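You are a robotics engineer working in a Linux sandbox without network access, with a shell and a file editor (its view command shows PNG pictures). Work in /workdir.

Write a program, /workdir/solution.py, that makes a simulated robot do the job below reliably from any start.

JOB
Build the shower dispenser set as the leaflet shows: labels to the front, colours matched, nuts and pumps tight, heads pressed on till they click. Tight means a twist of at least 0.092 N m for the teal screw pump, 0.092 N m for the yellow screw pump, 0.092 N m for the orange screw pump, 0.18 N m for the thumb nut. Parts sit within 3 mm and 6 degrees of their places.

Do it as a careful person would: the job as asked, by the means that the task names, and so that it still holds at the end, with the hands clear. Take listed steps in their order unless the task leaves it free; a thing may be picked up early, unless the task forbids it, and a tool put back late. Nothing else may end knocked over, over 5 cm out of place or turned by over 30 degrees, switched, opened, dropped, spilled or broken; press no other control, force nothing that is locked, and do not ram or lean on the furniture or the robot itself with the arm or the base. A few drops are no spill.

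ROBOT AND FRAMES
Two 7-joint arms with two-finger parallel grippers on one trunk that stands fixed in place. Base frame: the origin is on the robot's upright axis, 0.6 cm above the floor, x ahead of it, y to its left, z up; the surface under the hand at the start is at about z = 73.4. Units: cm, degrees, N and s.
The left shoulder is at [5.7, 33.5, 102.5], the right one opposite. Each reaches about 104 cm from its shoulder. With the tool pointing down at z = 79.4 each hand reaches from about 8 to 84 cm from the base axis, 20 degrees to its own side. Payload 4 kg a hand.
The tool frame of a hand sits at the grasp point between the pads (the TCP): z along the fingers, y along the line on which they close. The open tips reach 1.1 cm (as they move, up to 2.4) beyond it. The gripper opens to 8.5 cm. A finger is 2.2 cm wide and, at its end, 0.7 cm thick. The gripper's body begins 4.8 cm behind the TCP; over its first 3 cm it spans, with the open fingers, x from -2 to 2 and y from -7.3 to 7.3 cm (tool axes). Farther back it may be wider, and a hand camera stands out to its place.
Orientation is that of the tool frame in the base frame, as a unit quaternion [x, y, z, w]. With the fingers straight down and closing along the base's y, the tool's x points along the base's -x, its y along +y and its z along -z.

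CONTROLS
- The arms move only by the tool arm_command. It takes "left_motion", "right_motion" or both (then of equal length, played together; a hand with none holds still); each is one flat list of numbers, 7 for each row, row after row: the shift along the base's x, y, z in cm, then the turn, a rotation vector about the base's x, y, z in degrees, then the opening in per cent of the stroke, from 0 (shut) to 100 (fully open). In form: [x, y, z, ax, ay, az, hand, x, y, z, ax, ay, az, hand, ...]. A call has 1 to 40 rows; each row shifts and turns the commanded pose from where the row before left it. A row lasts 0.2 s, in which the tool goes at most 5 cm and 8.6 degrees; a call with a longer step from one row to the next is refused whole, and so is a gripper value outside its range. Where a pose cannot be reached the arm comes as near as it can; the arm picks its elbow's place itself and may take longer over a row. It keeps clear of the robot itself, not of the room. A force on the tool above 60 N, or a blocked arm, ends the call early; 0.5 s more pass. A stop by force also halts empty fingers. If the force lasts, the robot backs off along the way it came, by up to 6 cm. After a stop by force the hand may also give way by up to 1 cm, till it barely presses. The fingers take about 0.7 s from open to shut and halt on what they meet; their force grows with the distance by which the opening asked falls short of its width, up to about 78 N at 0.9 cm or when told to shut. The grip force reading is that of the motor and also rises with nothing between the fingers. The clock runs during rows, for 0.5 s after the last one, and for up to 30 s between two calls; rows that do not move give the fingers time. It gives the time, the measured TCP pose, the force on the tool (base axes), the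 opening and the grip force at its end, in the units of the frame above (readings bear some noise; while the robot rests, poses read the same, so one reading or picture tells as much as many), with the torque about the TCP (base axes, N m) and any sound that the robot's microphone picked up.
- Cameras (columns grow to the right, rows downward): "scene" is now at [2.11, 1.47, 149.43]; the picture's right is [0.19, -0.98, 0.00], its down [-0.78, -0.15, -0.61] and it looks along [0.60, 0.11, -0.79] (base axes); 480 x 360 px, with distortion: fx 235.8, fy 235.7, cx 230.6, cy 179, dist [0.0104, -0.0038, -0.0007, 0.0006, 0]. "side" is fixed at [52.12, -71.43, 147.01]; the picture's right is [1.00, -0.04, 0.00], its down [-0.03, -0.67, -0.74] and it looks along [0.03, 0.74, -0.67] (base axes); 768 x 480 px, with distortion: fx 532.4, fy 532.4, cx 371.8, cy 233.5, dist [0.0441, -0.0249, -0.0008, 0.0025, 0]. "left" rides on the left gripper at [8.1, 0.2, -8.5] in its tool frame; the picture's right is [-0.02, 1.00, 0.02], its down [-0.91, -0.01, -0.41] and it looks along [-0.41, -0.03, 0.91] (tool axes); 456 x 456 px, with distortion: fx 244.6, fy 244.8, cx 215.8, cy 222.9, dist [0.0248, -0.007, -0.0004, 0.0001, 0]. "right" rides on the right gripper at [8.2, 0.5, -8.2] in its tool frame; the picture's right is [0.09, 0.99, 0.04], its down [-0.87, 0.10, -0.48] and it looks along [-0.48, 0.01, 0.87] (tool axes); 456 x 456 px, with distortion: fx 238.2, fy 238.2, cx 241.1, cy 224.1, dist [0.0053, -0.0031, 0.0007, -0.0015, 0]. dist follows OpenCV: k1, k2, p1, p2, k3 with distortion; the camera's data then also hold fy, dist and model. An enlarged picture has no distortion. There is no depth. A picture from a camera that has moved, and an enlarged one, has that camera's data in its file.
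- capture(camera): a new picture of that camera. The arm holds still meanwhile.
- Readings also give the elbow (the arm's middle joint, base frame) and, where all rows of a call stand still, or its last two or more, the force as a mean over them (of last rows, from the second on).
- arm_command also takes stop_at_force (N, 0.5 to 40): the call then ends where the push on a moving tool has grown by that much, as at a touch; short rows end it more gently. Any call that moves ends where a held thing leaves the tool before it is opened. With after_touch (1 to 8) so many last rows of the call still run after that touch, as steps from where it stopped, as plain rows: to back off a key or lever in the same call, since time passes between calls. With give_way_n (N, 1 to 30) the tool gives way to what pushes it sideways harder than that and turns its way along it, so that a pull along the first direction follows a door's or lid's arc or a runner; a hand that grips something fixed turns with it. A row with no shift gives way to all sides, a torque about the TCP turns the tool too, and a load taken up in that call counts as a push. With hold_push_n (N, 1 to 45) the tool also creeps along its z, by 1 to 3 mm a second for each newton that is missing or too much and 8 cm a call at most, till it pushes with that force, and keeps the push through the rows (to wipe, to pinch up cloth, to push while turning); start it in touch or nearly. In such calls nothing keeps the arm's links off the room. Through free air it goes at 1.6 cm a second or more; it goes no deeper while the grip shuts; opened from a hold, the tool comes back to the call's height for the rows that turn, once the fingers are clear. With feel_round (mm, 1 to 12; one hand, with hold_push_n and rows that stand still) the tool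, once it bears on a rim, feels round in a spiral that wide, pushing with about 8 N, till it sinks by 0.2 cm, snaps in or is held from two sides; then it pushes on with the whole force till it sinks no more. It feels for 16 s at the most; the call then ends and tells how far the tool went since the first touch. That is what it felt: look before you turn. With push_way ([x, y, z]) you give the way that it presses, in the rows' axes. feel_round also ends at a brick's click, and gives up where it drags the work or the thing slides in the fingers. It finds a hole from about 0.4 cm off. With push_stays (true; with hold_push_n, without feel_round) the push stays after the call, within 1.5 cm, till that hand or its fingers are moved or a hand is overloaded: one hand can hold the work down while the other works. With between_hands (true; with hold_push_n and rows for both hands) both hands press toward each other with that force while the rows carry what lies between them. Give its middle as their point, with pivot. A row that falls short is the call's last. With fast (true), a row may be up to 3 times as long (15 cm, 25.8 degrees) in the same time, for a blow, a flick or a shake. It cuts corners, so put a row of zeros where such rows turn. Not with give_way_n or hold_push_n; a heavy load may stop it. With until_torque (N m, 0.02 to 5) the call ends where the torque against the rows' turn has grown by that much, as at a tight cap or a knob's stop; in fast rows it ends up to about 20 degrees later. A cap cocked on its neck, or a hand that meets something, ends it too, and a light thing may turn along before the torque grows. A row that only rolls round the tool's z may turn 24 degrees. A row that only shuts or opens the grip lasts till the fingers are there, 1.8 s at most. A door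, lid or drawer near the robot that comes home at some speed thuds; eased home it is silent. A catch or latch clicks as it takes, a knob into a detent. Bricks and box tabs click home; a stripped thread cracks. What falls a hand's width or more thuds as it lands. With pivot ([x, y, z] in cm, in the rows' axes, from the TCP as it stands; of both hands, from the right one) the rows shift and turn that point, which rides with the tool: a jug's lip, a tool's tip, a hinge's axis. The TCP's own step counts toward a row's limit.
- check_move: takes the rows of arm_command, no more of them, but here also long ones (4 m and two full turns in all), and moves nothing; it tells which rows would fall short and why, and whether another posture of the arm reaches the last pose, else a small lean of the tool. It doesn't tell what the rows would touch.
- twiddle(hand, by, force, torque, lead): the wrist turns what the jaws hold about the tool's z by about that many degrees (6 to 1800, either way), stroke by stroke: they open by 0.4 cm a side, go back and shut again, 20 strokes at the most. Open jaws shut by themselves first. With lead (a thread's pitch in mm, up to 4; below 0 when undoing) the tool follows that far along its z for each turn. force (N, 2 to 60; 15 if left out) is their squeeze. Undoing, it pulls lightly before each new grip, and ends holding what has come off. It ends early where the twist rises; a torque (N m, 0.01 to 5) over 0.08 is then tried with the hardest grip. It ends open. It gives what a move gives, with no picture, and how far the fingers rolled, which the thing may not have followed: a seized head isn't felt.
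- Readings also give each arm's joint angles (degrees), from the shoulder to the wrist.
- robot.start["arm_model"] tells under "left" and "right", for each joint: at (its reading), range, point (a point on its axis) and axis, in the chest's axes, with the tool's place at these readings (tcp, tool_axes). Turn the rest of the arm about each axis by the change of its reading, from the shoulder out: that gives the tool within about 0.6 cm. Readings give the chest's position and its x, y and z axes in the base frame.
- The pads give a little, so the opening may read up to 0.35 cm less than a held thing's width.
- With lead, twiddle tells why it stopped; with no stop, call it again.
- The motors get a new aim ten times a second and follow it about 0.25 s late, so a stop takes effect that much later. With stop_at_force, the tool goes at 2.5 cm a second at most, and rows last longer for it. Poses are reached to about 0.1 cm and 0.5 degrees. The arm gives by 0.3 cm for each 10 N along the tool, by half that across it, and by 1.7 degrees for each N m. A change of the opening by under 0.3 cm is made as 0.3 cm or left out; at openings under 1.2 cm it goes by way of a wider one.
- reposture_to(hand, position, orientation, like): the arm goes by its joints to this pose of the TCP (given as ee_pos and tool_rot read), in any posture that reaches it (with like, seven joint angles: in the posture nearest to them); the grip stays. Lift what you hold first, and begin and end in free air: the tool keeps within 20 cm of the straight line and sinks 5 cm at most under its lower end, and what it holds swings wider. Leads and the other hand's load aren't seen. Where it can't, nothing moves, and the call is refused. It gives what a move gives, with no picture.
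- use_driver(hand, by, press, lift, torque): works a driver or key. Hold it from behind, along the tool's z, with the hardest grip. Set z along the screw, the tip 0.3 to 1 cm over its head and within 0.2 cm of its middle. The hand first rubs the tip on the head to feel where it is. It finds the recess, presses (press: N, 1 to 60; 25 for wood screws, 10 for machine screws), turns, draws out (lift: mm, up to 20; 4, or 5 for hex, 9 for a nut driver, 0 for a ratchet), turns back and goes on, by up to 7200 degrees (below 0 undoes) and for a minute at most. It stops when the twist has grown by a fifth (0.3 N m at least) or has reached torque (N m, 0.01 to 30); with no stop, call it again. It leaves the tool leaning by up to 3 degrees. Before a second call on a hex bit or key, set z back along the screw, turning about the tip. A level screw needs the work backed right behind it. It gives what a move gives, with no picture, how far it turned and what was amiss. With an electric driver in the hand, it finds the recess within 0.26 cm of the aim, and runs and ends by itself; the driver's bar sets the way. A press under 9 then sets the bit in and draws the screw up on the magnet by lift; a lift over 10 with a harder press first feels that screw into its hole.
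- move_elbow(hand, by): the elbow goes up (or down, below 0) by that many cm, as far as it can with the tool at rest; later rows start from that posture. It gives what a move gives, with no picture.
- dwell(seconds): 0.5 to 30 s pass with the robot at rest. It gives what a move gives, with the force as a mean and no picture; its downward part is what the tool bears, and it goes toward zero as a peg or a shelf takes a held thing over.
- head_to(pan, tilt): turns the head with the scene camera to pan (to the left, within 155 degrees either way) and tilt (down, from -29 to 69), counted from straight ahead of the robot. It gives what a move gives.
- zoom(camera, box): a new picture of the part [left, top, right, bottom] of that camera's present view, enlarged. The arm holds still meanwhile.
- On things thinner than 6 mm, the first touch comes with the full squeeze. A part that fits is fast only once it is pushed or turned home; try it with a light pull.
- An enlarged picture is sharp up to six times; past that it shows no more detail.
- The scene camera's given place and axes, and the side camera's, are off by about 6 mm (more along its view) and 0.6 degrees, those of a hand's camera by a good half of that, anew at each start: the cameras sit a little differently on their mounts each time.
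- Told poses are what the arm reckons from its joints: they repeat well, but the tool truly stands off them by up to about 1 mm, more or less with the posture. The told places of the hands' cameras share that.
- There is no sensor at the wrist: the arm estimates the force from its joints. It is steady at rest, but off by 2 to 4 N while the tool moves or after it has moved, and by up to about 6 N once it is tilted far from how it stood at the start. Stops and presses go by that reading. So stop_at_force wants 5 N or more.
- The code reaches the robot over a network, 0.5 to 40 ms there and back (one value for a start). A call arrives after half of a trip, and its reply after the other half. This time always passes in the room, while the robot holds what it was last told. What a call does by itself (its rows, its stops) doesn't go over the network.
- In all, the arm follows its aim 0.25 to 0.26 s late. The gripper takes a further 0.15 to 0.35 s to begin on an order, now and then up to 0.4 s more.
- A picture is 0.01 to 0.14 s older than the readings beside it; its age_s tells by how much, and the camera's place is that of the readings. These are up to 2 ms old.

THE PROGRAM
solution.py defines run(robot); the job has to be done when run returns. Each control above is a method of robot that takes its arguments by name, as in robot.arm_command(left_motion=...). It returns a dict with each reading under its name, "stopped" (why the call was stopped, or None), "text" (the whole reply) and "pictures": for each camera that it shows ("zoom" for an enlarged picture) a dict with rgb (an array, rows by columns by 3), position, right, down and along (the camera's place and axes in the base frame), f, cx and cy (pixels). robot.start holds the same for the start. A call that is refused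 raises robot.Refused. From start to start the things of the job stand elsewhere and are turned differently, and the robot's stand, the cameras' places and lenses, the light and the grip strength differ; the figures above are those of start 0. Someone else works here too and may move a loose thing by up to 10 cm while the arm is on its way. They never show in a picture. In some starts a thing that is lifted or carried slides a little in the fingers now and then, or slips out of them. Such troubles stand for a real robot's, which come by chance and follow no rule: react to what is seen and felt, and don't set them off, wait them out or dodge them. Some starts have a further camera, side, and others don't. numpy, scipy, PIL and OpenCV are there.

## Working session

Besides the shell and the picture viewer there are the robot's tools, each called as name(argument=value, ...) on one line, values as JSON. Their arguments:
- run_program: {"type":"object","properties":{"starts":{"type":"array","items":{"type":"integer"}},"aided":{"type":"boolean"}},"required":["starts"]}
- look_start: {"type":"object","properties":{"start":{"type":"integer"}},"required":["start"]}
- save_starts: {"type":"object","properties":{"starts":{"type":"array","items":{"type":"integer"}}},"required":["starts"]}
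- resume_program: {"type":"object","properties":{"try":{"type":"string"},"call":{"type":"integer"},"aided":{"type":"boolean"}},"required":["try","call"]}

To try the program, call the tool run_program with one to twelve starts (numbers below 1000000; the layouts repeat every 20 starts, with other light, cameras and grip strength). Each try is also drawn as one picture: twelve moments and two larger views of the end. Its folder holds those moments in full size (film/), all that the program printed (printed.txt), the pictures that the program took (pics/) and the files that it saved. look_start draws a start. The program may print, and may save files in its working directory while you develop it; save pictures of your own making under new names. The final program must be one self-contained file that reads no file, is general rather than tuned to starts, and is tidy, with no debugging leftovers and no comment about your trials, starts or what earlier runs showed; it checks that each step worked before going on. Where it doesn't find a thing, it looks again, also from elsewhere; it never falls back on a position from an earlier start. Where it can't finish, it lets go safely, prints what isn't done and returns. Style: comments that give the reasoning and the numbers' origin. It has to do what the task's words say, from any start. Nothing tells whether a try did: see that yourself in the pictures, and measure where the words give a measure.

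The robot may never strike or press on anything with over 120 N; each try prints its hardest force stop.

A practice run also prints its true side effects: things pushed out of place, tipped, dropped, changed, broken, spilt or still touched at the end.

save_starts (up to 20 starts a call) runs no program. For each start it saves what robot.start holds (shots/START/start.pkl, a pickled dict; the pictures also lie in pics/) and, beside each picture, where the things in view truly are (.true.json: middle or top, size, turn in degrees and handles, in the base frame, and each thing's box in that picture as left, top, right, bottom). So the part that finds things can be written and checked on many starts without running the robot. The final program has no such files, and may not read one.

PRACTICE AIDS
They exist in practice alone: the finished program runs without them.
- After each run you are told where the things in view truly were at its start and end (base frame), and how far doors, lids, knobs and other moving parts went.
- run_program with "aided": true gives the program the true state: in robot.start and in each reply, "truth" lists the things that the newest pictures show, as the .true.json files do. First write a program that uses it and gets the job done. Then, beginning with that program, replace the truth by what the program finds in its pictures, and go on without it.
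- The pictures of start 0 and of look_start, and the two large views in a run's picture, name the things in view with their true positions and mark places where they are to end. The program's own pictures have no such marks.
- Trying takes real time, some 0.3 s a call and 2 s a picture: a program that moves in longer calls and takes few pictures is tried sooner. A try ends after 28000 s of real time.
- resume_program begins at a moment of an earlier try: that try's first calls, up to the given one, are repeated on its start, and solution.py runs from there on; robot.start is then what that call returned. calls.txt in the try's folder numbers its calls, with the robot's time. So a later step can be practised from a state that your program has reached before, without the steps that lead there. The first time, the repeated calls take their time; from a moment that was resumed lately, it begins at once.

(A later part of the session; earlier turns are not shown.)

```bash
cd /workdir && cat src/a_core.py src/b_arm.py
```

```text
import contextlib
import copy
import dataclasses
import functools
import itertools

import cv2
import numpy as np
from scipy import ndimage
from scipy.spatial.distance import cdist
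from scipy.spatial.transform import Rotation

UP = np.array([0.0, 0.0, 1.0])
FINGERS_DOWN = np.diag([-1.0, 1.0, -1.0])


class Setback(Exception):
    """A step did not work out; it may be tried again."""


class Slip(Setback):
    """What the hand carried has fallen, from this place."""

    def __init__(self, message, place):
        super().__init__(message)
        self.place = place


# ---------------------------------------------------------------- geometry

def wrap(angle, period=360.0):
    return (angle + period / 2) % period - period / 2


def norm(v):
    return np.linalg.norm(v, axis=-1)


def unit(v):
    return v / np.maximum(norm(v), 1e-9)[..., None]


def bearing(v):
    return np.degrees(np.arctan2(v[..., 1], v[..., 0]))


def heading(angle):
    return np.array([np.cos(np.radians(angle)), np.sin(np.radians(angle)), 0.0])


def turn(vector):
    """Matrix of a rotation vector in degrees."""
    return cv2.Rodrigues(np.radians(np.asarray(vector, float)))[0]


def turn_of(matrix):
    return Rotation.from_matrix(matrix).as_rotvec(degrees=True)


def lean_of(axis):
    """The level rotation vector that takes the upright into this direction."""
    about = np.cross(UP, axis)
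    return unit(about) * np.degrees(np.arctan2(norm(about), axis[2]))


class Pose:
    """A place and a rotation, or an array of such. a @ b chains two of them; a(points) maps points."""

    def __init__(self, p=(0, 0, 0), R=None):
        self.p = np.array(p, float)
        self.R = np.eye(3) if R is None else np.array(R, float)

    def __matmul__(self, other):
        return Pose((self.R @ other.p[..., None])[..., 0] + self.p, self.R @ other.R)

    def __getitem__(self, index):
        return Pose(self.p[index], self.R[index])

    def __call__(self, points):
        return np.asarray(points, float) @ self.R.T + self.p

    def inv(self):
        return Pose(-self.R.T @ self.p, self.R.T)

    def moved(self, shift):
        return Pose(self.p + shift, self.R)

    def raised(self, by):
        return self.moved(np.multiply.outer(by, UP))

    def backed(self, by):
        return self.moved(-by * self.R[:, 2])

    def at_height(self, z):
        return self.raised(z - self.p[2])

    def turned(self, vector, about=None):
        about = self.p if about is None else about
        return Pose(about + turn(vector) @ (self.p - about), turn(vector) @ self.R)

    @property
    def yaw(self):
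        return bearing(self.R[:, 0])

    @property
    def tilt(self):
        return np.degrees(np.arccos(np.clip(self.R[..., 2, 2], -1, 1)))


def stacked(poses):
    return Pose([pose.p for pose in poses], [pose.R for pose in poses])


def step_between(a, b):
    """The shift and the turn that lead from one pose to another."""
    return np.r_[b.p - a.p, turn_of(b.R @ a.R.T)]


def angle_between(a, b, period):
    """How far two poses of a thing are turned apart, if it looks the same every `period` degrees (0: it is round)."""
    off = a.inv() @ b
    return max(off.tilt, abs(wrap(off.yaw, period)) if period else 0)


def upright(p, yaw=0.0):
    return Pose(p, turn(yaw * UP))


def tool_pose(p, yaw, lean=(0, 0, 0)):
    """Fingers down, the camera trailing behind the heading `yaw`, then leant over."""
    return Pose(p, turn(lean) @ turn(yaw * UP) @ FINGERS_DOWN)


def yaw_and_lean(pose):
    lean = lean_of(-pose.R[:, 2])
    return bearing(-(turn(-lean) @ pose.R)[:, 0]), lean


# ---------------------------------------------------------------- arms

STROKE = 8.5
ROW_CM, ROW_DEG = 4.8, 8.3      # just under the limits of a row


def tip_reach(width):
    """How far the finger tips stand beyond the TCP at this opening.

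    Each finger rides on a 5.75 cm link; this gives the stated 1.1 cm open and 2.4 cm shut.
    """
    return np.sqrt(5.75 ** 2 - (width / 2 - 0.57) ** 2) - 3.3


class Link:
    """Passes calls to the robot and keeps its newest readings."""

    def __init__(self, robot):
        self.robot = robot
        self.now = dict(robot.start)

    def call(self, name, **arguments):
        try:
            reply = getattr(self.robot, name)(**arguments)
        except self.robot.Refused as refusal:
            raise Setback(f"{name} was refused: {refusal}") from None
        self.now.update(reply)
        return reply


class Arm:
    """One arm with its gripper and camera."""

    def __init__(self, link, side):
        self.link, self.side = link, side
        self.sign = 1 if side == "left" else -1
        model = link.now["arm_model"][side]
        joints = np.array(model["point"])
        self.shoulder = joints[1] + link.now["chest position"]
        self.upper, self.lower = norm(joints[3] - joints[1]), norm(joints[5] - joints[3])
        self.hand_length = norm(np.array(model["tcp"]) - joints[5])
        self.opening = STROKE
        self.lens = link.now["pictures"][side]
        self.told_mount = self.pose.inv() @ told_pose(self.lens)
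        self.correction = Pose()
        self.rest = tool_pose([44, 62 * self.sign, 104], 180)      # where it hides nothing from the head's camera
        self.load = None        # the body in the fingers, in the tool frame
        self.source = None      # the pose from which it was taken
        self.balked = False     # whether a move has fallen short in its present posture

    def reading(self, name):
        return np.array(self.link.now[f"{self.side}_{name}"], float)

    @property
    def pose(self):
        return Pose(self.reading("ee_pos"), Rotation.from_quat(self.reading("tool_rot")).as_matrix())

    @property
    def width(self):
        return float(self.reading("grip_width"))

    @property
    def twist(self):
        return self.reading("moment")[2]

    @property
    def mount(self):
        return self.told_mount @ self.correction

    def correct_camera(self, change, views):
        """Shift and turn the camera in the tool frame, also in views that it has already taken."""
        self.correction = self.told_mount.inv() @ change @ self.mount
        for view in views:
            view.pose = view.tool @ self.mount

    def wrist(self, pose):
        """The wrist joint as seen from the shoulder."""
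        return pose.p - self.hand_length * pose.R[..., 2] - self.shoulder

    def slack(self, pose):
        """Centimetres by which the pose lies inside the arm's reach."""
        wrist = self.wrist(pose)
        from_other = wrist[..., :2] + [0, 2 * self.shoulder[1]]
        # A nearly straight elbow tracks badly, and so does a wrist close over the shoulder or near the other arm.
        return np.min([self.upper + self.lower - 1.0 - norm(wrist), norm(wrist[..., :2]) - 16.0, norm(wrist) - 26.0,
                       norm(from_other) - 22.0], 0)

    def drawn_in(self, pose):
        """The nearest pose at this height that is in reach: shifted toward the middle of the reach, or leaning less."""
        yaw, lean = yaw_and_lean(pose)
        inward = -heading(bearing(self.wrist(pose))) * np.sign(norm(self.wrist(pose)[:2]) - 40)
        changes = sorted(itertools.product(range(40), np.arange(0, norm(lean) + 0.01, 3)), key=lambda pair: 3 * pair[0] + pair[1])
        options = (tool_pose(pose.p + by * inward, yaw, lean - less * unit(lean)) for by, less in changes)
        return next((option for option in options if self.can_reach(option, 0)), pose)

    def forearm(self, pose):
        """The forearm's direction, with the elbow on top."""
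        wrist = self.wrist(pose)
        along, span = unit(wrist), norm(wrist)[..., None]
        cosine = np.clip((span ** 2 + self.lower ** 2 - self.upper ** 2) / (2 * span * self.lower), -1, 1)
        return cosine * along - np.sqrt(1 - cosine ** 2) * unit(UP - along[..., 2:] * along)

    def roll(self, pose):
        """Where the last joint would stand in its range (0 to 360).

        Its two stops meet where the camera points back along the forearm.
        """
        return bearing(-(self.forearm(pose)[..., None] * pose.R).sum(-2)) % 360

    @property
    def roll_now(self):
        return 180 - self.sign * self.reading("joint angles")[6]

    @property
    def wound_up(self):
        """Whether the posture has drifted far from the one with the elbow on top, on which all plans count."""
        angles, pose = self.reading("joint angles"), self.pose
        elbow = self.shoulder + self.wrist(pose) - self.lower * self.forearm(pose)
        return self.balked or abs(angles[[0, 2, 4]]).max() > 100 or norm(self.reading("elbow") - elbow) > 18

    def unwind(self, height):
        """Rise to this height, and take the plain posture over the arm's resting place, if the robot finds a way there."""
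        self.balked = False
        self.send(self.rows_through([self.drawn_in(self.pose.at_height(height))]))
        with contextlib.suppress(Setback):
            self.link.call("reposture_to", hand=self.side, position=self.rest.at_height(height).p.tolist(),
                           orientation=Rotation.from_matrix(self.rest.R).as_quat().tolist(), like=[-35, 20, 0, 80, 0, 80, 35])

    def can_reach(self, pose, margin=25.0):
        forearm, fingers = self.forearm(pose), pose.R[..., 2]
        ahead = (forearm * fingers).sum(-1)
        drooping = (np.cross(unit(np.cross(UP, self.wrist(pose))), forearm) * fingers).sum(-1)
        # The wrist bends by 112 degrees at most, and flips over where it is nearly straight or bent upward.
        return ((self.slack(pose) >= 0) & (-0.37 < ahead) & (ahead < 0.975) & (drooping > -0.2 * np.sqrt(abs(1 - ahead ** 2)))
                & (abs(self.roll(pose) - 180) < 180 - margin))

    def legs(self, poses, step=ROW_CM):
        """Straight legs through the poses, cut into rows; each turns the way that the wrist's stops allow."""
        here, roll = self.pose, self.roll_now
        for there in poses:
            (yaw, lean), (end_yaw, end_lean) = yaw_and_lean(here), yaw_and_lean(there)

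            def leg(spin):
                count = int(max(norm(there.p - here.p) / step, (abs(spin) + norm(end_lean - lean)) / ROW_DEG)) + 1
                return [tool_pose(here.p + t * (there.p - here.p), yaw + t * spin, lean + t * (end_lean - lean))
                        for t in np.linspace(0, 1, count + 1)]

            short = leg(wrap(end_yaw - yaw))
            rolled = wrap(np.diff(self.roll(stacked(short)))).sum()
            extra = 360 * round((self.roll(there) - roll - rolled) / 360) if abs(rolled) > 12 else 0
            yield leg(wrap(end_yaw - yaw) + extra) if extra else short
            here, roll = there, roll + rolled + extra

    def rows_through(self, poses, step=ROW_CM):
        rows = []
        for leg in self.legs(poses, step):
            # The arm follows a quarter second late: a still row keeps it from cutting the corner.
            rows += [np.zeros(6)] + [step_between(a, b) for a, b in zip(leg, leg[1:])]
        return rows[1:]

    def send(self, rows, **options):
        """Play rows of shift and turn; returns the last reply."""
        percent = float(np.clip(100 * self.opening / STROKE, 0, 100))
        for first in range(0, len(rows), 40):
            flat = [float(x) for row in rows[first:first + 40] for x in (*row, percent)]
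            reply = self.link.call("arm_command", **{f"{self.side}_motion": flat}, **options)
            if self.load is not None and (self.width < 0.08 or "left the tool" in (reply["stopped"] or "")):
                self.load = None
                raise Slip("it slipped out of the fingers", self.pose.p)
            if reply["stopped"]:
                break
        return reply

    def move(self, *poses, step=ROW_CM):
        """Go through the poses in free air."""
        for way in (poses, poses[-1:]):
            # The arm overshoots by up to 0.3 cm, and a picture taken at once would still show that.
            reply = self.send(self.rows_through(way, step) + [np.zeros(6)] * 2)
            if reply["stopped"]:
                raise Setback(f"the {self.side} arm was stopped: {reply['stopped']}")
            miss = step_between(self.pose, poses[-1])
            if norm(miss[:3]) < 0.5 and norm(miss[3:]) < 2:
                return
            if norm(miss[:3]) > 4:
                break
        self.balked = True
        raise Setback(f"the {self.side} arm fell short of its aim")

    def feel_to(self, pose, step=0.3, force=7.0):
        """Go slowly to the pose, but stop at a touch. Returns whether the way was free."""
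        step = max(step, norm(pose.p - self.pose.p) / 39)
        return not self.send(self.rows_through([pose], step), stop_at_force=force)["stopped"]

    def slip_to(self, pose):
        """Slip the open fingers past something. The force reading drifts as the arm moves, so a first stop may be false."""
        if not (self.feel_to(pose) or self.feel_to(pose)):
            raise Setback("a finger met something on the way down")

    def settle(self, pose, within=0.04, tries=4):
        """Nudge the tool onto the pose: the joints stick, and a move ends about 0.1 cm off."""
        for _ in range(tries):
            miss = step_between(self.pose, pose)
            if norm(miss[:2]) < within and abs(miss[2]) < 2 * within and norm(miss[3:]) < 10 * within:
                return
            count = int(max(norm(miss[:3]) / ROW_CM, norm(miss[3:]) / ROW_DEG)) + 1
            self.send([miss * 0.8 / count] * count)

    def swivel(self, point, angle, rise=0.0):
        """Turn about the upright line through a point of the tool frame, rising meanwhile. Returns the angle turned."""
        start, yaw, count = self.pose, yaw_and_lean(self.pose)[0], int(abs(angle) / ROW_DEG) + 1
        path = [start.turned(t * angle * UP, start(point)).raised(t * rise) for t in np.linspace(0, 1, count + 1)]
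        if stop := self.send([step_between(a, b) for a, b in zip(path, path[1:])])["stopped"]:
            raise Setback(f"the {self.side} arm was stopped: {stop}")
        return angle / 2 + wrap(yaw_and_lean(self.pose)[0] - yaw - angle / 2)

    def grip(self, width):
        self.opening = float(np.clip(width, 0, STROKE))
        return self.send([np.zeros(6)])

    def photo(self, points=None):
        """A picture of the hand camera, enlarged so that these points fill it."""
        size = np.array(self.lens["rgb"].shape[1::-1]) - 1.0
        low, high = np.zeros(2), size
        if points is not None:
            seen = (self.pose @ self.mount).inv()(points)
            pixels = seen[:, :2] / np.maximum(seen[:, 2:], 1.0) * self.lens["f"] + [self.lens["cx"], self.lens["cy"]]
            low, high = np.clip(pixels.min(0), 0, size), np.clip(pixels.max(0), 0, size)
        half = size / 2 * np.clip(((high - low) / size).max(), 1 / 6, 0.98)     # sharp up to six times
        picture = enlarge(self.link, self.side, np.clip((low + high) / 2, half, size - half), half)
        told = told_pose(picture)
        return View(picture, told @ self.correction, told @ self.told_mount.inv(), self.width)


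# ---------------------------------------------------------------- pictures

def told_pose(picture):
    axes = np.array([picture["right"], picture["down"], picture["along"]]).T
    return Pose(picture["position"], Rotation.from_matrix(axes).as_matrix())


def enlarge(link, camera, middle, half):
    """Enlarged pictures have no distortion, so even a whole view is taken as one."""
    box = [float(x) for x in (*(middle - half), *(middle + half))]
    return link.call("zoom", camera=camera, box=box)["pictures"]["zoom"]


class View:
    """A picture with its camera and, for a hand camera, the tool's pose and opening."""

    def __init__(self, picture, pose, tool=None, width=None):
        self.rgb, self.f = picture["rgb"], picture["f"]
        self.centre = np.array([picture["cx"], picture["cy"]])
        self.pose, self.tool, self.width = pose, tool, width
        self.screens = []       # bodies that may hide what is looked for
        self.edges = Edges(self.rgb)
        self.paints = None

    def behind(self, screens):
        view = copy.copy(self)
        view.screens = screens
        return view

    def within(self, frame):
        """The same picture with this frame as its world."""
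        view = self.behind([body.at(frame.inv() @ body.pose) for body in self.screens])
        view.pose, view.tool = frame.inv() @ self.pose, frame.inv() @ self.tool
        return view

    def project(self, points):
        seen = (points - self.pose.p) @ self.pose.R
        return seen[..., :2] / np.maximum(seen[..., 2:], 0.5) * self.f + self.centre

    def on_level(self, pixels, z):
        """Where the rays through these pixels meet the height z."""
        flat = (np.asarray(pixels, float) - self.centre) / self.f
        rays = np.concatenate([flat, np.ones_like(flat[..., :1])], -1) @ self.pose.R.T
        return self.pose.p + rays * ((z - self.pose.p[2]) / np.minimum(rays[..., 2:], -0.05))

    def shows(self, points, swell=0.05):
        """Which points lie in the picture and behind no screen."""
        pixels = self.project(points)
        shown = ((pixels > 3) & (pixels < np.array(self.rgb.shape[1::-1]) - 4)).all(-1)
        for screen in self.screens:
            shown[shown] = ~screen.hides(points[shown], self.pose.p, swell)
        return shown


def mosaic(views):
    """Join enlarged pictures taken from one place into one."""
    f = min(view.f for view in views)
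    corners = np.vstack([(np.array([[0, 0], view.rgb.shape[1::-1]]) - view.centre) * f / view.f for view in views])
    centre, size = -corners.min(0), tuple(np.ptp(corners, axis=0).astype(int))
    total = 0
    for view in views:
        rows, columns = (np.minimum(np.arange(n), np.arange(n)[::-1]) + 1e-4 for n in view.rgb.shape[:2])
        weighted = np.dstack([view.rgb, np.ones(view.rgb.shape[:2])]) * np.outer(rows, columns)[..., None]
        warp = np.column_stack([np.eye(2) * f / view.f, centre - view.centre * f / view.f])
        total += cv2.warpAffine(np.float32(weighted), warp, size, borderMode=cv2.BORDER_REPLICATE)
    rgb = np.round(total[..., :3] / total[..., 3:]).astype(np.uint8)
    return View({"rgb": rgb, "f": f, "cx": centre[0], "cy": centre[1]}, views[0].pose)
```

```bash
cd /workdir && cat src/c_edges.py
```

```text
# ---------------------------------------------------------------- edge models

class Shape:
    """A thing in its own frame: points on its edges, and solids that hide what lies behind them."""

    def __init__(self, core=None, halo=None):
        self.core, self.halo = core, halo       # points that show the thing's own colour, and points that must not
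        self.samples = np.zeros((0, 11))        # place, direction, outward way, rounding, weight
        self.boxes, self.drums = [], []

    def _add(self, places, ways, weight, rounding=0.0, outward=(0, 0, 0)):
        count = len(places)
        for side in {rounding, -rounding}:
            columns = [places, np.broadcast_to(ways, (count, 3)), np.broadcast_to(outward, (count, 3)),
                       np.full((count, 1), side), np.full((count, 1), weight)]
            self.samples = np.vstack([self.samples, np.hstack(columns)])

    def line(self, a, b, count, weight=1.0, rounding=0.0, outward=(0, 0, 0)):
        """A straight edge. With a rounding, a to b is the axis of a rod whose outline is meant."""
        a, b = np.array(a, float), np.array(b, float)
        places = a + np.outer((np.arange(count) + 0.7) / (count + 0.4), b - a)
        self._add(places, unit(b - a), weight, rounding, unit(np.array(outward, float)))

    def frame(self, half_x, half_y, z, counts, at=(0, 0), weight=1.0, rounding=0.0, facing=1):
        """Four level edges; rounded ones belong to the top (facing 1) or the foot (-1) of a block."""
        half_x, half_y, z = half_x - rounding, half_y - rounding, z - facing * rounding
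        x, y = at
        for s in (-1, 1):
            self.line((x - half_x, y + s * half_y, z), (x + half_x, y + s * half_y, z), counts[0],
                      weight, rounding, (0, s, facing))
            self.line((x + s * half_x, y - half_y, z), (x + s * half_x, y + half_y, z), counts[1],
                      weight, rounding, (s, 0, facing))

    def ring(self, radius, z, count, at=(0, 0), weight=1.0):
        angles = 2 * np.pi * np.arange(count) / count
        spokes = np.stack([np.cos(angles), np.sin(angles), 0 * angles], 1)
        self._add(spokes * radius + [*at, z], np.cross(UP, spokes), weight)

    def box(self, half_x, half_y, foot, top, at=(0, 0)):
        self.boxes.append(np.array([[at[0] - half_x, at[1] - half_y, foot], [at[0] + half_x, at[1] + half_y, top]]))

    def drum(self, radius, foot, top, count, at=(0, 0), weight=1.0):
        """An upright cylinder: a solid, and its two flanks as edges."""
        self.drums.append((np.array(at, float), radius, foot, top))
        self.line((*at, foot), (*at, top), count, weight, radius)

    def holding(self, other, place):
        """This shape with another one added at a place."""
        shape = Shape(self.core, self.halo)
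        shape.samples = np.vstack([self.samples, other.samples + np.pad(place, (0, 8))])
        shape.boxes = self.boxes + [box + place for box in other.boxes]
        shape.drums = self.drums + [(at + place[:2], radius, foot + place[2], top + place[2])
                                    for at, radius, foot, top in other.drums]
        return shape

    def hides(self, points, eye, swell=-0.03):
        """Which points have one of the solids, grown by `swell`, between them and the eye."""
        ray = eye - points
        ray[np.abs(ray) < 1e-9] = 1e-9
        hidden = np.zeros(len(points), bool)

        def crosses(low, high):
            a, b = (low - swell - points) / ray, (high + swell - points) / ray
            return np.maximum(np.minimum(a, b).max(1), 0) < np.minimum(np.maximum(a, b).min(1), 1)

        if not (self.boxes or self.drums) or not crosses(*self.corners[[0, -1]]).any():
            return hidden
        for low, high in self.boxes:
            hidden |= crosses(low, high)
        for at, radius, foot, top in self.drums:
            off, flat = points[:, :2] - at, (ray[:, :2] ** 2).sum(1)
            nearest = -(off * ray[:, :2]).sum(1) / flat
            half = np.sqrt(np.maximum(nearest ** 2 - ((off ** 2).sum(1) - (radius + swell) ** 2) / flat, 0))
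            a, b = (foot - swell - points[:, 2]) / ray[:, 2], (top + swell - points[:, 2]) / ray[:, 2]
            enter = np.maximum(np.maximum(nearest - half, np.minimum(a, b)), 0)
            hidden |= enter < np.minimum(np.minimum(nearest + half, np.maximum(a, b)), 1)
        return hidden

    def distance(self, points):
        """From each point to the nearest solid, below 0 inside one."""
        beyond = [np.maximum(low - points, points - high) for low, high in self.boxes]
        beyond += [np.stack([norm(points[:, :2] - at) - radius, foot - points[:, 2], points[:, 2] - top], 1)
                   for at, radius, foot, top in self.drums]
        beyond = np.array(beyond)
        return (norm(np.maximum(beyond, 0)) + np.minimum(beyond.max(2), 0)).min(0)

    def corners(self):
        """The corners of the box round all solids."""
        ends = np.vstack(self.boxes + [[[*(at - radius), foot], [*(at + radius), top]] for at, radius, foot, top in self.drums])
        return np.array(list(itertools.product(*zip(ends.min(0), ends.max(0)))))

    def outline(self, eye):
        """Places, directions and weights of the edges as seen from the eye; hidden ones weigh nothing."""
        places, ways, outward = self.samples[:, 0:3], self.samples[:, 3:6], self.samples[:, 6:9]
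        rounding, weights = self.samples[:, 9:10], self.samples[:, 10]
        offset = rounding * unit(np.cross(ways, eye - places))
        outermost = (offset * outward).sum(1) >= 0.7 * norm(offset) * norm(outward)
        places = places + offset
        return places, ways, weights * (outermost & ~self.hides(places, eye))


class Body:
    """A shape at a pose and a size."""

    def __init__(self, shape, pose, size=1.0):
        self.shape, self.pose, self.size = shape, pose, size

    def __call__(self, points):
        return self.pose(np.asarray(points, float) * self.size)

    def local(self, points):
        return self.pose.inv()(points) / self.size

    def at(self, pose):
        return Body(self.shape, pose, self.size)

    @property
    def corners(self):
        return self(self.shape.corners)

    def distance(self, points):
        return self.shape.distance(self.local(points)) * self.size

    @property
    def middle(self):
        return self(self.shape.core.mean(0))

    @property
    def foot(self):
        """The height of its lowest point."""
        edges = self.shape.samples
        level = norm((edges[:, 3:6] @ self.pose.R.T)[:, :2])
        return (self(edges[:, :3])[:, 2] - self.size * abs(edges[:, 9]) * level).min()

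    def around(self, margin):
        return np.vstack([self.corners + margin * way for way in np.vstack([np.eye(3), -np.eye(3)])])

    def put_on(self, z):
        return self.at(self.pose.raised(z - self.foot))

    def hides(self, points, eye, swell):
        return self.shape.hides(self.local(points), self.local(eye), swell)

    def trace(self, view):
        """The edges in a view: places, pixels, normals in the picture and weights (0 where hidden)."""
        places, ways, weights = self.shape.outline(self.local(view.pose.p))
        places = self(places)
        pixels = view.project(places)
        along = unit(view.project(places + 0.01 * ways @ self.pose.R.T) - pixels)
        weights[weights > 0] *= view.shows(places[weights > 0])
        return places, pixels, along[:, ::-1] * [1, -1], weights


def sample(image, pixels):
    """Values of an image at an array of pixel places, 0 outside it."""
    flat = np.asarray(pixels, np.float32).reshape(-1, 2)
    count = len(flat)
    rows = np.resize(flat, (count // 1024 + 1, 1024, 2))        # remap wants a map of modest sides
    values = cv2.remap(image, rows, None, cv2.INTER_LINEAR)
    return values.reshape(-1, *image.shape[2:])[:count].reshape(pixels.shape[:-1] + image.shape[2:])


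class Edges:
    """Colour gradients of a picture, with the level below which they are only grain."""

    def __init__(self, rgb):
        smooth = cv2.GaussianBlur(rgb.astype(np.float32), (0, 0), 0.8)
        self.dx = cv2.Sobel(smooth, cv2.CV_32F, 1, 0, scale=1 / 8)
        self.dy = cv2.Sobel(smooth, cv2.CV_32F, 0, 1, scale=1 / 8)
        self.grain = 1.0 + 1.5 * float(np.median(norm(self.dx[::4, ::4])))
        self.fields = {}

    def nearest(self, pixels, normals, reach):
        """Along each normal: the way to the likeliest edge within reach, and its clearness (0 to 1)."""
        steps = np.arange(-np.ceil(reach) - 1, np.ceil(reach) + 2)
        along = normals[:, ::-1] * [1, -1]
        spots = (pixels[:, None, None] + steps[:, None, None] * normals[:, None, None]
                 + np.array([-2.0, 0, 2.0])[:, None] * along[:, None, None])
        dx, dy = sample(self.dx, spots).mean(2), sample(self.dy, spots).mean(2)
        across = norm(dx * normals[:, None, :1] + dy * normals[:, None, 1:])
        askew = norm(dx * along[:, None, :1] + dy * along[:, None, 1:])[:, 1:-1]
        before, peak, after = across[:, :-2], across[:, 1:-1], across[:, 2:]
        clear = peak ** 2 / (peak ** 2 + (1.5 * self.grain) ** 2) * ((peak >= before) & (peak > after))
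        # A sharpened picture rings beside strong edges, so much weaker neighbours count for less.
        clear *= (askew < 0.5 * peak) * np.minimum(1, 3 * peak / (peak.max(1, keepdims=True) + 1e-6))
        best = np.argmax(clear * np.exp(-(steps[1:-1] / reach) ** 2), 1)
        rows = np.arange(len(best))
        a, b, c = before[rows, best], peak[rows, best], after[rows, best]
        return steps[best + 1] + np.clip((c - a) / np.maximum(2 * (2 * b - a - c), 1e-6), -1, 1), clear[rows, best]

    def ridges(self):
        """Thin edges as vectors at twice their angle, so that the two sides of a line don't cancel."""
        xx, yy, xy = (self.dx ** 2).sum(2), (self.dy ** 2).sum(2), (self.dx * self.dy).sum(2)
        doubled = np.dstack([xx - yy, 2 * xy])
        power = norm(doubled)
        angle = np.arctan2(doubled[..., 1], doubled[..., 0]) / 2
        here = np.dstack(np.indices(power.shape, np.float32)[::-1])
        normal = np.dstack([np.cos(angle), np.sin(angle)])
        ridge = (power >= sample(power, here + normal)) & (power > sample(power, here - normal))
        return doubled * (ridge / (power + (2 * self.grain) ** 2))[..., None]

    def field(self, pixels, blur):
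        """The ridges at these places, spread by `blur` pixels and at most 1 long."""
        # Each spread picture is kept, so there are few of them, and the smooth ones are thinned out.
        blur = 1.25 ** round(np.log(max(blur, 1.0)) / np.log(1.25))
        step = int(blur / 2) + 1
        if blur not in self.fields:
            spread = cv2.GaussianBlur(self.ridges, (0, 0), blur)[::step, ::step] * np.float32(blur * 2.5)
            self.fields[blur] = spread / np.maximum(norm(spread), 1)[..., None]
        return sample(self.fields[blur], pixels / step)


# ---------------------------------------------------------------- fitting a body to pictures
#
# A "doubt" lists how far off a first guess may be: shifts along x, y, z (cm), turns about
# x, y, z (degrees) and the size (a fraction). A zero keeps that figure as it is.

def changed(body, change, pivot):
    return Body(body.shape, body.pose.turned(change[3:6], pivot).moved(change[:3]), body.size * (1 + change[6]))


def pixels_per_cm(view, places):
    return view.f / max(float(np.median((places - view.pose.p) @ view.pose.R[:, 2])), 1.0)


def match(body, view, changes, pivot, blur, paint=None, most=160):
    """How well the body, changed in each of these ways, lies on edges (and on its own colour)."""
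    places, _, normals, weights = body.trace(view)
    chosen = np.flatnonzero(weights)
    if len(chosen) < 8:
        return np.zeros(len(changes))
    chosen = chosen[np.linspace(0, len(chosen) - 1, min(most, len(chosen))).astype(int)]
    turns = Rotation.from_rotvec(changes[:, 3:6], degrees=True).as_matrix().transpose(0, 2, 1)

    def spots(points):
        grown = (points - body.pose.p) * (1 + changes[:, 6, None, None]) + body.pose.p
        return view.project((grown - pivot) @ turns + pivot + changes[:, None, :3])

    x, y = normals[chosen].T
    field = view.edges.field(spots(places[chosen]), blur * pixels_per_cm(view, places[chosen]))
    agreement = np.maximum(field[..., 0] * (x * x - y * y) + field[..., 1] * 2 * x * y, 0)
    score = agreement @ weights[chosen] / weights[chosen].sum()
    if paint:
        score = (score + sample(view.paints[paint], spots(body(body.shape.core))).mean(1)) / 2
        if body.shape.halo is not None:
            score -= sample(view.paints[paint], spots(body(body.shape.halo))).mean(1) / 2
    return score


def search(body, views, doubt, pivot, paint, count=1200):
    """The best few poses within the doubt: random tries, narrowed round the best as the blur shrinks."""
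    radius = np.percentile(norm(body(body.shape.samples[:, :3]) - pivot), 80)
    lever = np.array([1, 1, 1, *[np.radians(radius)] * 3, radius])      # cm that a unit of each change moves an edge
    finest = 1.2 / max(pixels_per_cm(view, body.pose.p[None]) for view in views)
    blur = max((doubt * lever).max() / 7, finest)
    random = np.random.default_rng(0)
    changes = np.vstack([np.zeros(7), random.uniform(-1, 1, (2 * count, 7)) * doubt])
    for _ in range(2 + int(np.log(blur / finest) / np.log(1.6) + 0.99)):
        scores = sum(match(body, view, changes, pivot, max(blur, finest), paint) for view in views)
        best = []
        for change in changes[np.argsort(-scores)[:300]]:
            if len(best) < 12 and all(norm((change - other) * lever) > blur for other in best):
                best.append(change)
        steps = random.normal(size=(count, 7)) * np.minimum(doubt / 2, blur / lever) * random.uniform(0.3, 1.3, (count, 1))
        changes = np.clip(np.vstack([best, np.resize(best, (count, 7)) + steps]), -1.3 * doubt, 1.3 * doubt)
        blur = max(blur / 1.6, 0.7 * finest)
    distinct = [change for change in best if norm((change - best[0]) * lever) > 2.5 * finest]
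    return best[:1] + distinct[:2]


def misfits(body, view, reach):
    """Compare the body's edges with the nearest ones in the view. For each visible edge point, returns its place,
    its misfit, what a shift of the point along x, y and z does to that, its weight and the clearness of its edge.
    """
    places, pixels, normals, weights = body.trace(view)
    places, pixels, normals, weights = (a[weights > 0] for a in (places, pixels, normals, weights))
    if len(places) < 8:
        return np.zeros((0, 3)), np.zeros(0), np.zeros((0, 3)), np.zeros(0), np.zeros(0)
    miss, clear = view.edges.nearest(pixels, normals, reach)
    slant = -((pixels - view.centre) * normals).sum(1, keepdims=True)
    pull = np.hstack([view.f * normals, slant]) @ view.pose.R.T / ((places - view.pose.p) @ view.pose.R[:, 2:])
    # One unit of misfit: a pixel, or the 0.02 cm to which models and arm poses are good.
    unit_miss = max(1.0, 0.02 * pixels_per_cm(view, places))
    return places, miss / unit_miss, pull / unit_miss, weights, clear


def effects(places, pull, pivot, origin):
    """What each of the seven figures of a change does to the misfits."""
    return np.hstack([pull, np.radians(np.cross(places - pivot, pull)), (pull * (places - origin)).sum(1, keepdims=True)])


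def robust_step(rows, misses, trust, reach, doubt, change):
    """The change, improved by least squares that ignore far misses, and the weight left to each miss."""
    free, step = doubt > 0, np.zeros(len(doubt))
    prior, used = 1 / doubt[free] ** 2, rows[:, free]
    for _ in range(6):
        weights = trust / (1 + ((misses - rows @ step) / (0.6 * reach)) ** 2) ** 2
        step[free] = np.linalg.solve(used.T @ (used * weights[:, None]) + np.diag(prior),
                                     used.T @ (weights * misses) - prior * change[free])
    return change + step, weights


def polish(body, views, doubt, pivot, change):
    """Pull the body onto the nearest edges. Returns it and the share of its edges found."""
    for reach in (4, 3, 2, 2):
        now = changed(body, change, pivot)
        places, misses, pull, weights, clear = map(np.concatenate, zip(*(misfits(now, view, reach) for view in views)))
        if not len(places):
            return body, 0.0
        rows = effects(places, pull, pivot + change[:3], now.pose.p)
        change, found = robust_step(rows, misses, weights * clear, reach, doubt, change)
    return changed(body, change, pivot), float(found.sum() / weights.sum())


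def align(body, views, doubt, pivot=None, paint=None):
    """Fit a body to the views. Returns it with the share of its edges that were found."""
    doubt = np.array(doubt, float)
    pivot = body.pose.p if pivot is None else np.asarray(pivot, float)
    return max((polish(body, views, doubt, pivot, change) for change in search(body, views, doubt, pivot, paint)),
               key=lambda fitted: fitted[1])


def adjust_cameras(body, cameras):
    """Fit a body on the table and the hand cameras' mounts together.

    Each camera comes as its views of its own pads and of the body. The pads fix its place, but its aim only
    to 0.3 degrees; views of one body from all round fix the aim. Returns the body, and each camera's
    correction in its tool frame.
    """
    # The unknowns: a change of the body, one of each camera, and the arm's own error at each view.
    doubt = np.r_[[1, 1, 1, 0, 0, 2, 0.03], ([0.5] * 6 + [0]) * len(cameras),
                  [0.03] * 3 * sum(len(views) for _, views in cameras)]
    change = np.zeros(len(doubt))

    def correction(k):
        return Pose(change[7 * k:7 * k + 3], turn(change[7 * k + 3:7 * k + 6]))

    for reach in (5, 4, 3, 2, 2, 2):
        now, terms, column = changed(body, change[:7], body.pose.p), [], 7 + 7 * len(cameras)
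        for k, (pad_views, views) in enumerate(cameras, 1):
            for view in pad_views + views:
                of_body, seen = view in views, copy.copy(view)
                seen.pose = view.tool @ correction(k) @ view.tool.inv() @ view.pose
                if of_body:
                    seen.pose = seen.pose.moved(change[column:column + 3])
                places, misses, pull, weights, clear = misfits(now if of_body else Body(pads_shape(view.width), view.tool), seen, reach)
                rows = np.zeros((len(places), len(change)))
                rows[:, 7 * k:7 * k + 7] = -effects(view.tool.inv()(places), pull @ view.tool.R, 0, 0)
                if of_body:
                    rows[:, :7], rows[:, column:column + 3] = effects(places, pull, now.pose.p, now.pose.p), -pull
                    column += 3
                terms.append((rows, misses, weights * clear * (1 if of_body else 0.3)))
        change, _ = robust_step(*map(np.concatenate, zip(*terms)), reach, doubt, change)
    return changed(body, change[:7], body.pose.p), [correction(k + 1) for k in range(len(cameras))]
```

```bash
cd /workdir && cat src/d_shapes.py src/e_find.py
```

```text
# ---------------------------------------------------------------- the things

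def pads_shape(width):
    """The edges of both finger pads that the hand's own camera sees, in the tool frame."""
    shape, tip = Shape(), tip_reach(width)
    heel, bend = tip - 3.75, tip - 0.5
    for side in (-1, 1):
        face, seam, back = (side * (width / 2 + depth) for depth in (0, 0.16, 0.665))
        for x, y in ((1.095, seam), (1.095, back), (-1.11, face)):
            shape.line((x, y, heel), (x, y, bend), 20)
        shape.line((-0.6, face, tip), (0.6, face, tip), 10)
        shape.line((0.595, face, bend), (0.595, back, bend), 10, 1, 0.5, (1, 0, 1))
        shape.line((1.095, seam, heel), (1.095, back, heel), 10)
        shape.line((-1.11, face, heel), (-1.11, seam, heel), 3)
    return shape


@functools.cache
def hand_balls(width):
    """Balls (rows of centre and radius) that cover the fingers, their links, the wrist and the camera."""
    tip, half = tip_reach(width), width / 2
    rods = [((0, 0, -11), (0, 0, -14), 4.2), ((0, 0, -17), (0, 0, -31), 5.0),
            ((8.3, 0, -10), (7, 0, -13), 3.0), ((6, -2.5, -18), (6, 2.5, -18), 3.0)]
    for side in (-1, 1):
        rods.append(((0, side * (half + 0.55), tip - 1.4), (0, side * (half + 0.85), tip - 3.6), 0.62))
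        for x in (-0.75, 0, 0.75):
            rods.append(((x, side * (half + 0.33), tip - 0.4), (x, side * (half + 0.33), tip - 3.6), 0.35))
        for x in (-0.8, 0.8):
            knuckle = (x, side * (half + 2.3), tip - 5.2)
            rods += [((x, side * (half + 1), tip - 4.8), knuckle, 0.9), (knuckle, (x, side * 5.8, -8), 0.9)]
    return np.array([[*centre, radius] for a, b, radius in rods
                     for centre in np.linspace(a, b, int(norm(np.subtract(a, b)) / radius / 1.3) + 2)])


def hand_shape(width):
    """What the gripper hides from its camera, in the tool frame."""
    shape, tip = Shape(), tip_reach(width)
    shape.box(3.7, 4.2, -31.0, -7.5)
    for side in (-1, 1):
        shape.box(1.1, 0.34, tip - 3.8, tip, (0, side * (width / 2 + 0.33)))
        shape.box(0.8, 0.75, tip - 3.8, tip - 0.5, (0, side * (width / 2 + 0.75)))
        shape.box(1.9, 1.7, -8.0, tip - 3.8, (0, side * (width / 2 + 1.7)))
    return shape


# The parts' measures (cm) were taken from close pictures of a set whose stand is 25.14 cm long.
# Sets differ by one common factor, which is fitted on the stand. Each frame has its origin in
# the middle of the part's foot, and the front toward -y.
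PLATE = 0.98                # top of the stand's plate: floor of the pockets and of the dish's frame
DISH_Y, ROW_Y = -2.906, 2.81
PITCH, POST_X = 6.19, 11.026
DISH_FLOOR = 0.38
BAR_SEAT, BAR_THICK, STUD_TOP = 9.96, 0.5, 11.5
NECK_TOP = 10.81
RACK_TOP, REST_TOP = 9.87, 1.4
STEM_TOP, TUBE = 3.29, 8.5
PUMP_SEAT, HEAD_SEAT = 10.53, 12.92


def walls(shape, half_x, half_y, thick, top, at=(0, 0)):
    """Four walls round a hollow with these inner half sides."""
    for side in (-1, 1):
        shape.box(half_x + thick, thick / 2, 0, top, (at[0], at[1] + side * (half_y + thick / 2)))
        shape.box(thick / 2, half_y + thick, 0, top, (at[0] + side * (half_x + thick / 2), at[1]))


def lattice(xs, ys, zs):
    return np.array(list(itertools.product(xs, ys, zs)), float)


def stand_shape():
    """The floor is as dark as the stand, which is told from it by the bare table all round."""
    shape = Shape(lattice((-11.7, -10, 10, 11.7), (-5, -3, -1, 1, 5), [PLATE]),
                  np.vstack([lattice((-15.5, 15.5), (-5, 0, 5), [0]), lattice((-12, -6, 0, 6, 12), (-9, 9), [0])]))
    shape.frame(12.57, 5.894, PLATE, (40, 24), rounding=0.19)
    shape.frame(12.57, 5.894, 0, (20, 12), rounding=0.19, facing=-1, weight=0.5)
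    shape.box(12.47, 5.8, 0.05, PLATE - 0.04)
    shape.frame(8.8, 2.205, 1.17, (20, 8), (0, DISH_Y), 0.4)
    shape.frame(9.08, 2.485, 1.35, (20, 8), (0, DISH_Y), 0.4)
    walls(shape, 8.8, 2.205, 0.28, 1.17, (0, DISH_Y))
    for x in (-PITCH, 0, PITCH):
        shape.frame(2.576, 2.576, 3.49, (8, 8), (x, ROW_Y), 0.6)
        shape.frame(2.278, 2.278, 3.336, (8, 8), (x, ROW_Y), 0.4)
        walls(shape, 2.278, 2.278, 0.298, 3.336, (x, ROW_Y))
    for x in (-POST_X, POST_X):
        shape.drum(0.573, PLATE, BAR_SEAT, 20, (x, ROW_Y))
        shape.ring(0.573, BAR_SEAT, 16, (x, ROW_Y))
        shape.drum(0.293, BAR_SEAT, STUD_TOP - 0.1, 6, (x, ROW_Y))
        shape.ring(0.19, STUD_TOP, 8, (x, ROW_Y))
    return shape


def dish_shape():
    shape = Shape(lattice(np.linspace(-8, 8, 9), (-1.4, 0, 1.4), [0.9]), lattice((-8, -4, 0, 4, 8), (-5, 5), [0]))
    shape.frame(8.703, 2.131, 1.37, (40, 16))
    shape.frame(8.41, 1.835, 1.27, (40, 16), weight=0.7)
    shape.frame(8.675, 2.1, 0.03, (30, 12), weight=0.5)
    shape.frame(8.41, 1.835, DISH_FLOOR, (30, 12), weight=0.4)
    walls(shape, 8.41, 1.835, 0.28, 1.27)
    shape.box(8.41, 1.835, 0, DISH_FLOOR)
    return shape


def grid_shape():
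    shape = Shape(lattice(np.linspace(-7.8, 7.8, 9), (-1.248, 0, 1.248), [1.3]))
    for y in (-1.248, 0, 1.248):
        shape.frame(8.26, 0.47, 1.33, (20, 8), (0, y))
        shape.frame(8.26, 0.47, 0.42, (14, 4), (0, y), 0.4)
        shape.box(8.26, 0.47, 0.42, 1.33, (0, y))
    for x in (-6.73, 6.73):
        shape.frame(0.56, 1.77, 0.02, (4, 8), (x, 0), 0.5)
        shape.box(0.56, 1.77, 0, 0.42, (x, 0))
        for y in (-0.624, 0.624):       # the battens as they show between the slats
            shape.frame(0.56, 0.06, 0.42, (0, 6), (x, y))
    return shape


def bar_shape():
    shape = Shape(lattice((-11.8, -9.5, -8.3, -3.1, 3.1, 8.3, 9.5, 11.8), (-1.3, 0, 1.3), [BAR_THICK]),
                  lattice((-12, -6, 0, 6, 12), (-4.5, 4.5), [0]))
    shape.frame(12.266, 1.92, BAR_THICK, (50, 14))
    shape.frame(12.266, 1.92, 0, (40, 10), weight=0.5)
    shape.box(12.266, 1.92, 0, BAR_THICK)
    for x in (-PITCH, 0, PITCH):
        shape.ring(1.252, BAR_THICK, 30, (x, 0))
    for x in (-POST_X, POST_X):
        shape.ring(0.358, BAR_THICK, 16, (x, 0))
    return shape


def flask_shape():
    shape = Shape(np.vstack([lattice((-1.3, 0, 1.3), (-1.3, 0, 1.3), [8.8]), lattice((-1.3, 1.3), (-1.3, 1.3), [1])]))
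    half, rounding, shoulder = 2.21, 0.66, 8.98
    flat = half - rounding
    shape.frame(half, half, shoulder, (12, 12), rounding=rounding)
    shape.frame(half, half, 0, (8, 8), rounding=rounding, facing=-1, weight=0.4)
    for x, y in itertools.product((-flat, flat), repeat=2):
        shape.line((x, y, rounding), (x, y, shoulder - rounding), 20, 1, rounding, (x, y, 0))
    shape.box(half, flat, rounding, shoulder - rounding)
    shape.box(flat, half, rounding, shoulder - rounding)
    shape.box(flat, flat, 0, shoulder)
    shape.drum(1.165, shoulder, NECK_TOP, 8)
    shape.ring(1.128, NECK_TOP, 24)
    shape.ring(0.912, NECK_TOP, 24)
    return shape


def nut_shape():
    shape = Shape(lattice((-0.55, 0.55), (-0.55, 0.55), (0.3, 1.1)))
    shape.drum(1.18, 0, 1.16, 6)
    for z, weight in ((1.16, 1.0), (0, 0.5)):
        shape.ring(1.2, z, 48, weight=weight)
        shape.ring(0.396, z, 24, weight=weight)
    return shape


def pump_shape():
    shape = Shape(np.vstack([lattice((-0.88, 0.88), (-0.88, 0.88), [0.5]), lattice((-0.7, 0.7), (-0.7, 0.7), [1.5])]))
    shape.drum(1.43, 0, 1.54, 8)
    shape.drum(1.252, 1.54, 1.74, 0)
    shape.ring(1.43, 0, 48, weight=0.6)
    shape.ring(1.43, 1.54, 48)
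    shape.ring(1.252, 1.74, 48, weight=0.4)
    shape.drum(0.39, 1.74, STEM_TOP - 0.1, 10)
    shape.ring(0.39, 1.74, 16)
    shape.ring(0.39, STEM_TOP - 0.1, 16, weight=0.6)
    shape.drum(0.55, -1.6, 0, 4, weight=0.6)
    shape.drum(0.22, -TUBE, -2.0, 14, weight=0.6)
    shape.ring(0.22, -TUBE, 4, weight=0.4)
    return shape


def head_shape():
    shape = Shape(np.vstack([lattice((-0.55, 0.55), (-0.55, 0.55), (0.4, 1.6)), lattice([0], (-1.7, -2.3, -2.9), [1.4])]))
    shape.drum(1.053, 0, 1.70, 8)
    shape.drum(0.917, 1.70, 1.83, 0)
    shape.ring(1.053, 0, 40, weight=0.5)
    shape.ring(0.53, 0, 16, weight=0.5)
    shape.ring(1.053, 1.70, 40, weight=0.5)
    shape.ring(0.917, 1.83, 40)
    for x, z in itertools.product((-1, 1), repeat=2):
        shape.line((0.238 * x, -1.2, 1.37 + 0.153 * z), (0.238 * x, -3.15, 1.37 + 0.153 * z), 14, 1, 0.12, (x, 0, z))
    for z in (-1, 1):
        shape.line((-0.238, -3.15, 1.37 + 0.153 * z), (0.238, -3.15, 1.37 + 0.153 * z), 5, 1, 0.12, (0, -1, z))
    shape.box(0.33, 1.11, 1.125, 1.615, (0, -2.11))
    return shape


def rack_shape():
    shape = Shape(lattice((-8.5, -3.1, 3.1, 8.5), (-1.5, 0, 1.5), [RACK_TOP]))
    for half_y, foot, top in ((3.33, 0, 0.97), (2.1, 9.16, RACK_TOP)):
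        shape.frame(9.19, half_y, top, (30, 10))
        shape.frame(9.19, half_y, foot, (20, 6), weight=0.5)
        shape.box(9.19, half_y, foot, top)
    for x in (-1, 1):
        shape.box(0.49, 2.1, 0, RACK_TOP, (8.7 * x, 0))
        for y in (-2.1, 2.1):
            shape.line((9.19 * x, y, 1), (9.19 * x, y, 9.2), 12)
            shape.line((8.21 * x, y, 1), (8.21 * x, y, 9.2), 12)
    return shape


def rest_shape():
    """The wooden rest on which the lock bar is laid out."""
    shape = Shape(lattice((-8.9, 8.9), (-2.3, 0, 2.3), [REST_TOP]))
    for x in (-8.9, 8.9):
        shape.frame(0.6, 2.97, REST_TOP, (6, 20), (x, 0))
        shape.box(0.6, 2.97, 0, REST_TOP, (x, 0))
    shape.frame(8.3, 0.75, 0.42, (30, 0))
    shape.box(8.3, 0.75, 0, 0.42)
    return shape


def leaflet_shape():
    """The board lies in the x-y plane, its lower edge along x."""
    shape = Shape(np.vstack([lattice((-17, -2, 18), (2, 5, 8), [0]), lattice((-13.5, -4.5, 4.5), [23.5], [0])]))
    shape.frame(19.72, 14.1, 0, (40, 30), (0, 14.1))
    shape.frame(6.8, 3.15, 0, (24, 12), (9.5, 4.3))        # the dark view from above
    shape.box(19.72, 14.1, -4, 0, (0, 14.1))
    return shape


def carton_shape():
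    """The carton of refill pouches: purple, but for a label over the lower part of its front."""
    shape = Shape(lattice((-5, -2.5, 0, 2.5, 5), (-3, 0, 2.5), [14.5]))
    for z, weight in ((0, 0.5), (15.6, 1.0)):
        shape.frame(6.63, 3.75, z, (14, 10), weight=weight)
    for x, y in itertools.product((-6.63, 6.63), (-3.75, 3.75)):
        shape.line((x, y, 0), (x, y, 15.6), 14)
    shape.line((-6.63, -3.75, 12.5), (6.63, -3.75, 12.5), 14)
    shape.box(6.63, 3.75, 0, 15.6)
    return shape


# ---------------------------------------------------------------- finding things

TABLE_RGB = np.array([0.76, 0.72, 0.61])
# Lowest and highest hue, saturation and value, once the picture is scaled to give the table that colour.
PAINTS = {
    "teal": ((140, 0.24, 0.2), (215, 2, 2)),
    "yellow": ((44, 0.36, 0.35), (85, 2, 2)),
    "orange": ((5, 0.47, 0.4), (42, 2, 2)),
    "brass": ((25, 0.4, 0.25), (60, 2, 2)),
    "wood": ((28, 0.29, 0.45), (56, 0.57, 2)),
    "purple": ((235, 0.15, 0.1), (335, 2, 2)),
    "black": ((-99, -1, 0.08), (999, 0.3, 0.46)),
    "grey": ((-99, -1, 0.5), (999, 0.17, 2)),
    "white": ((-99, -1, 0.68), (999, 0.15, 2)),
}
PAINT_BLEND = np.float32([12, 0.06, 0.12])      # the widths over which a paint fades out at those limits


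class Paints(dict):
    """For each paint, a map of how much each pixel looks like it (0 to 1).

    Every camera has its own colour cast, so colours are judged against that of the bare table.
    """

    def __init__(self, rgb, table_rgb):
        super().__init__()
        scaled = (rgb * TABLE_RGB / np.maximum(table_rgb, 1)).astype(np.float32)
        self.hsv = cv2.cvtColor(cv2.GaussianBlur(scaled, (0, 0), 1.0), cv2.COLOR_RGB2HSV)

    def __missing__(self, paint):
        low, high = np.float32(PAINTS[paint])
        inside = np.minimum(self.hsv - low, high - self.hsv) / PAINT_BLEND
        self[paint] = np.clip(inside + 0.5, 0, 1).prod(2)
        return self[paint]

    def tint(self, pixels):
        """The median colour at these pixels, as a vector: its direction is the hue, its length the saturation."""
        columns, rows = pixels.astype(int).T
        return np.median([saturation * heading(hue) for hue, saturation, _ in self.hsv[rows, columns]], 0)


def median_colour(views, points):
    return np.median(np.vstack([sample(view.rgb, view.project(points))[view.shows(points)] for view in views]), 0)


def painted(view, paint, points):
    """How much the view shows the paint at each of these points; 0 where it doesn't show the point."""
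    return sample(view.paints[paint], view.project(points)) * view.shows(points)


def rated(body, views, doubt, paint):
    """The body fitted to the views, and a score: the share of its edges found, less if it lacks its paint or is mostly hidden."""
    body, _ = align(body, views, doubt, paint=paint)
    seen, whole = np.sum([(body.trace(view)[3], body.shape.outline(body.local(view.pose.p))[2]) for view in views], 2).T
    shares = np.array([polish(body, [view], np.zeros(7), body.pose.p, np.zeros(7))[1] for view in views])
    # A false fit may lie on other things' edges in some views, but not in all: the harmonic mean heeds the worst.
    share = 1 / np.average(1 / (shares + 0.02), weights=seen * (shares > 0) + 1e-6) - 0.02
    colour = max(painted(view, paint, body(body.shape.core)).mean() for view in views)
    return body, share * np.sqrt(colour) * min(1, 1.6 * seen.sum() / max(whole.sum(), 1))


def likeliest(guesses, count, period):
    """The best few of these pairs of score and pose, none of them close to a better one."""
    poses = []
    for score, pose in sorted(guesses, key=lambda guess: -guess[0]):
        if len(poses) == count or score < 0.3:
            break
        if all(norm(pose.p - other.p) > 3 or angle_between(pose, other, period) > 25 for other in poses):
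            poses.append(pose)
    return poses


def level_guesses(body, span, paint, views, feet):
    """Scores and poses of the body, turned by up to `span` and set on these places, wherever its paint shows.

    `feet` gives the places for a spacing.
    """
    radius = norm((body.corners - body.middle)[:, :2]).max()
    step = np.clip(radius / 10, 0.4, 2.0)
    spots = feet(step) + (body.middle[2] - body.foot) * UP
    reach = 1 + int(2 * step + (body.corners[:, 2].max() - body.middle[2]) / 2)      # its upper parts may hide its middle
    nearby = [cv2.dilate(view.paints[paint], np.ones((9, 9), np.uint8), iterations=reach) for view in views]
    spots = spots[np.any([sample(near, view.project(spots)) > 0.5 for near, view in zip(nearby, views)], 0)]
    shown = np.array([view.shows(spots) for view in views])
    tiles = np.round(spots[:, :2] / 20) @ [1, 1000]      # within 20 cm a thing looks much the same
    for tile, yaw in itertools.product(np.unique(tiles[shown.any(0)]), np.arange(0, span or 1, np.degrees(1.5 * step / radius))):
        chosen = (tiles == tile) & shown.any(0)
        places = spots[chosen]
        pose = body.pose.turned(yaw * UP, body.middle).moved(places.mean(0) - body.middle)
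        changes = np.pad(places - places.mean(0), ((0, 0), (0, 4)))
        scores = np.average([match(body.at(pose), view.behind([]), changes, pose.p, 0.6 * step, paint, most=80)
                             for view in views], 0, shown[:, chosen])
        for k in np.argsort(-scores)[:40]:
            yield scores[k], pose.moved(changes[k, :3])


def painted_spots(paint, views, cells, free):
    """The middle of the largest lump of these free cells that the views agree to have this paint, if there is one."""
    shown = sum(view.shows(cells) for view in views)
    coloured = sum(painted(view, paint, cells) > 0.4 for view in views)
    lumps, count = ndimage.label((coloured == shown) & (shown > 1) & free)
    return [cells[lumps == 1 + np.bincount(lumps.ravel())[1:].argmax()].mean(0)] if count else []


def tumbled_guesses(body, lies, paint, views, middle):
    """Scores and poses of the body about this middle: in its usual lies, and turned any way."""
    turns = [turn(yaw * UP) @ turn(lie) for lie in ((0, 0, 0), *lies) for yaw in range(0, 360, 12)]
    changes = np.random.default_rng(0).uniform(-1, 1, (80, 7)) * [1.2, 1.2, 2, 0, 0, 0, 0]
    blur = 0.08 * norm(body.corners - body.middle).max()
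    for R in [*turns, *Rotation.random(400, 0).as_matrix()]:
        guess = body.at(Pose(middle - body.at(Pose(R=R)).middle, R))
        scores = np.mean([match(guess, view.behind([]), changes, middle, blur, paint, most=60) for view in views], 0)
        yield scores.max(), guess.pose.moved(changes[scores.argmax(), :3])
```

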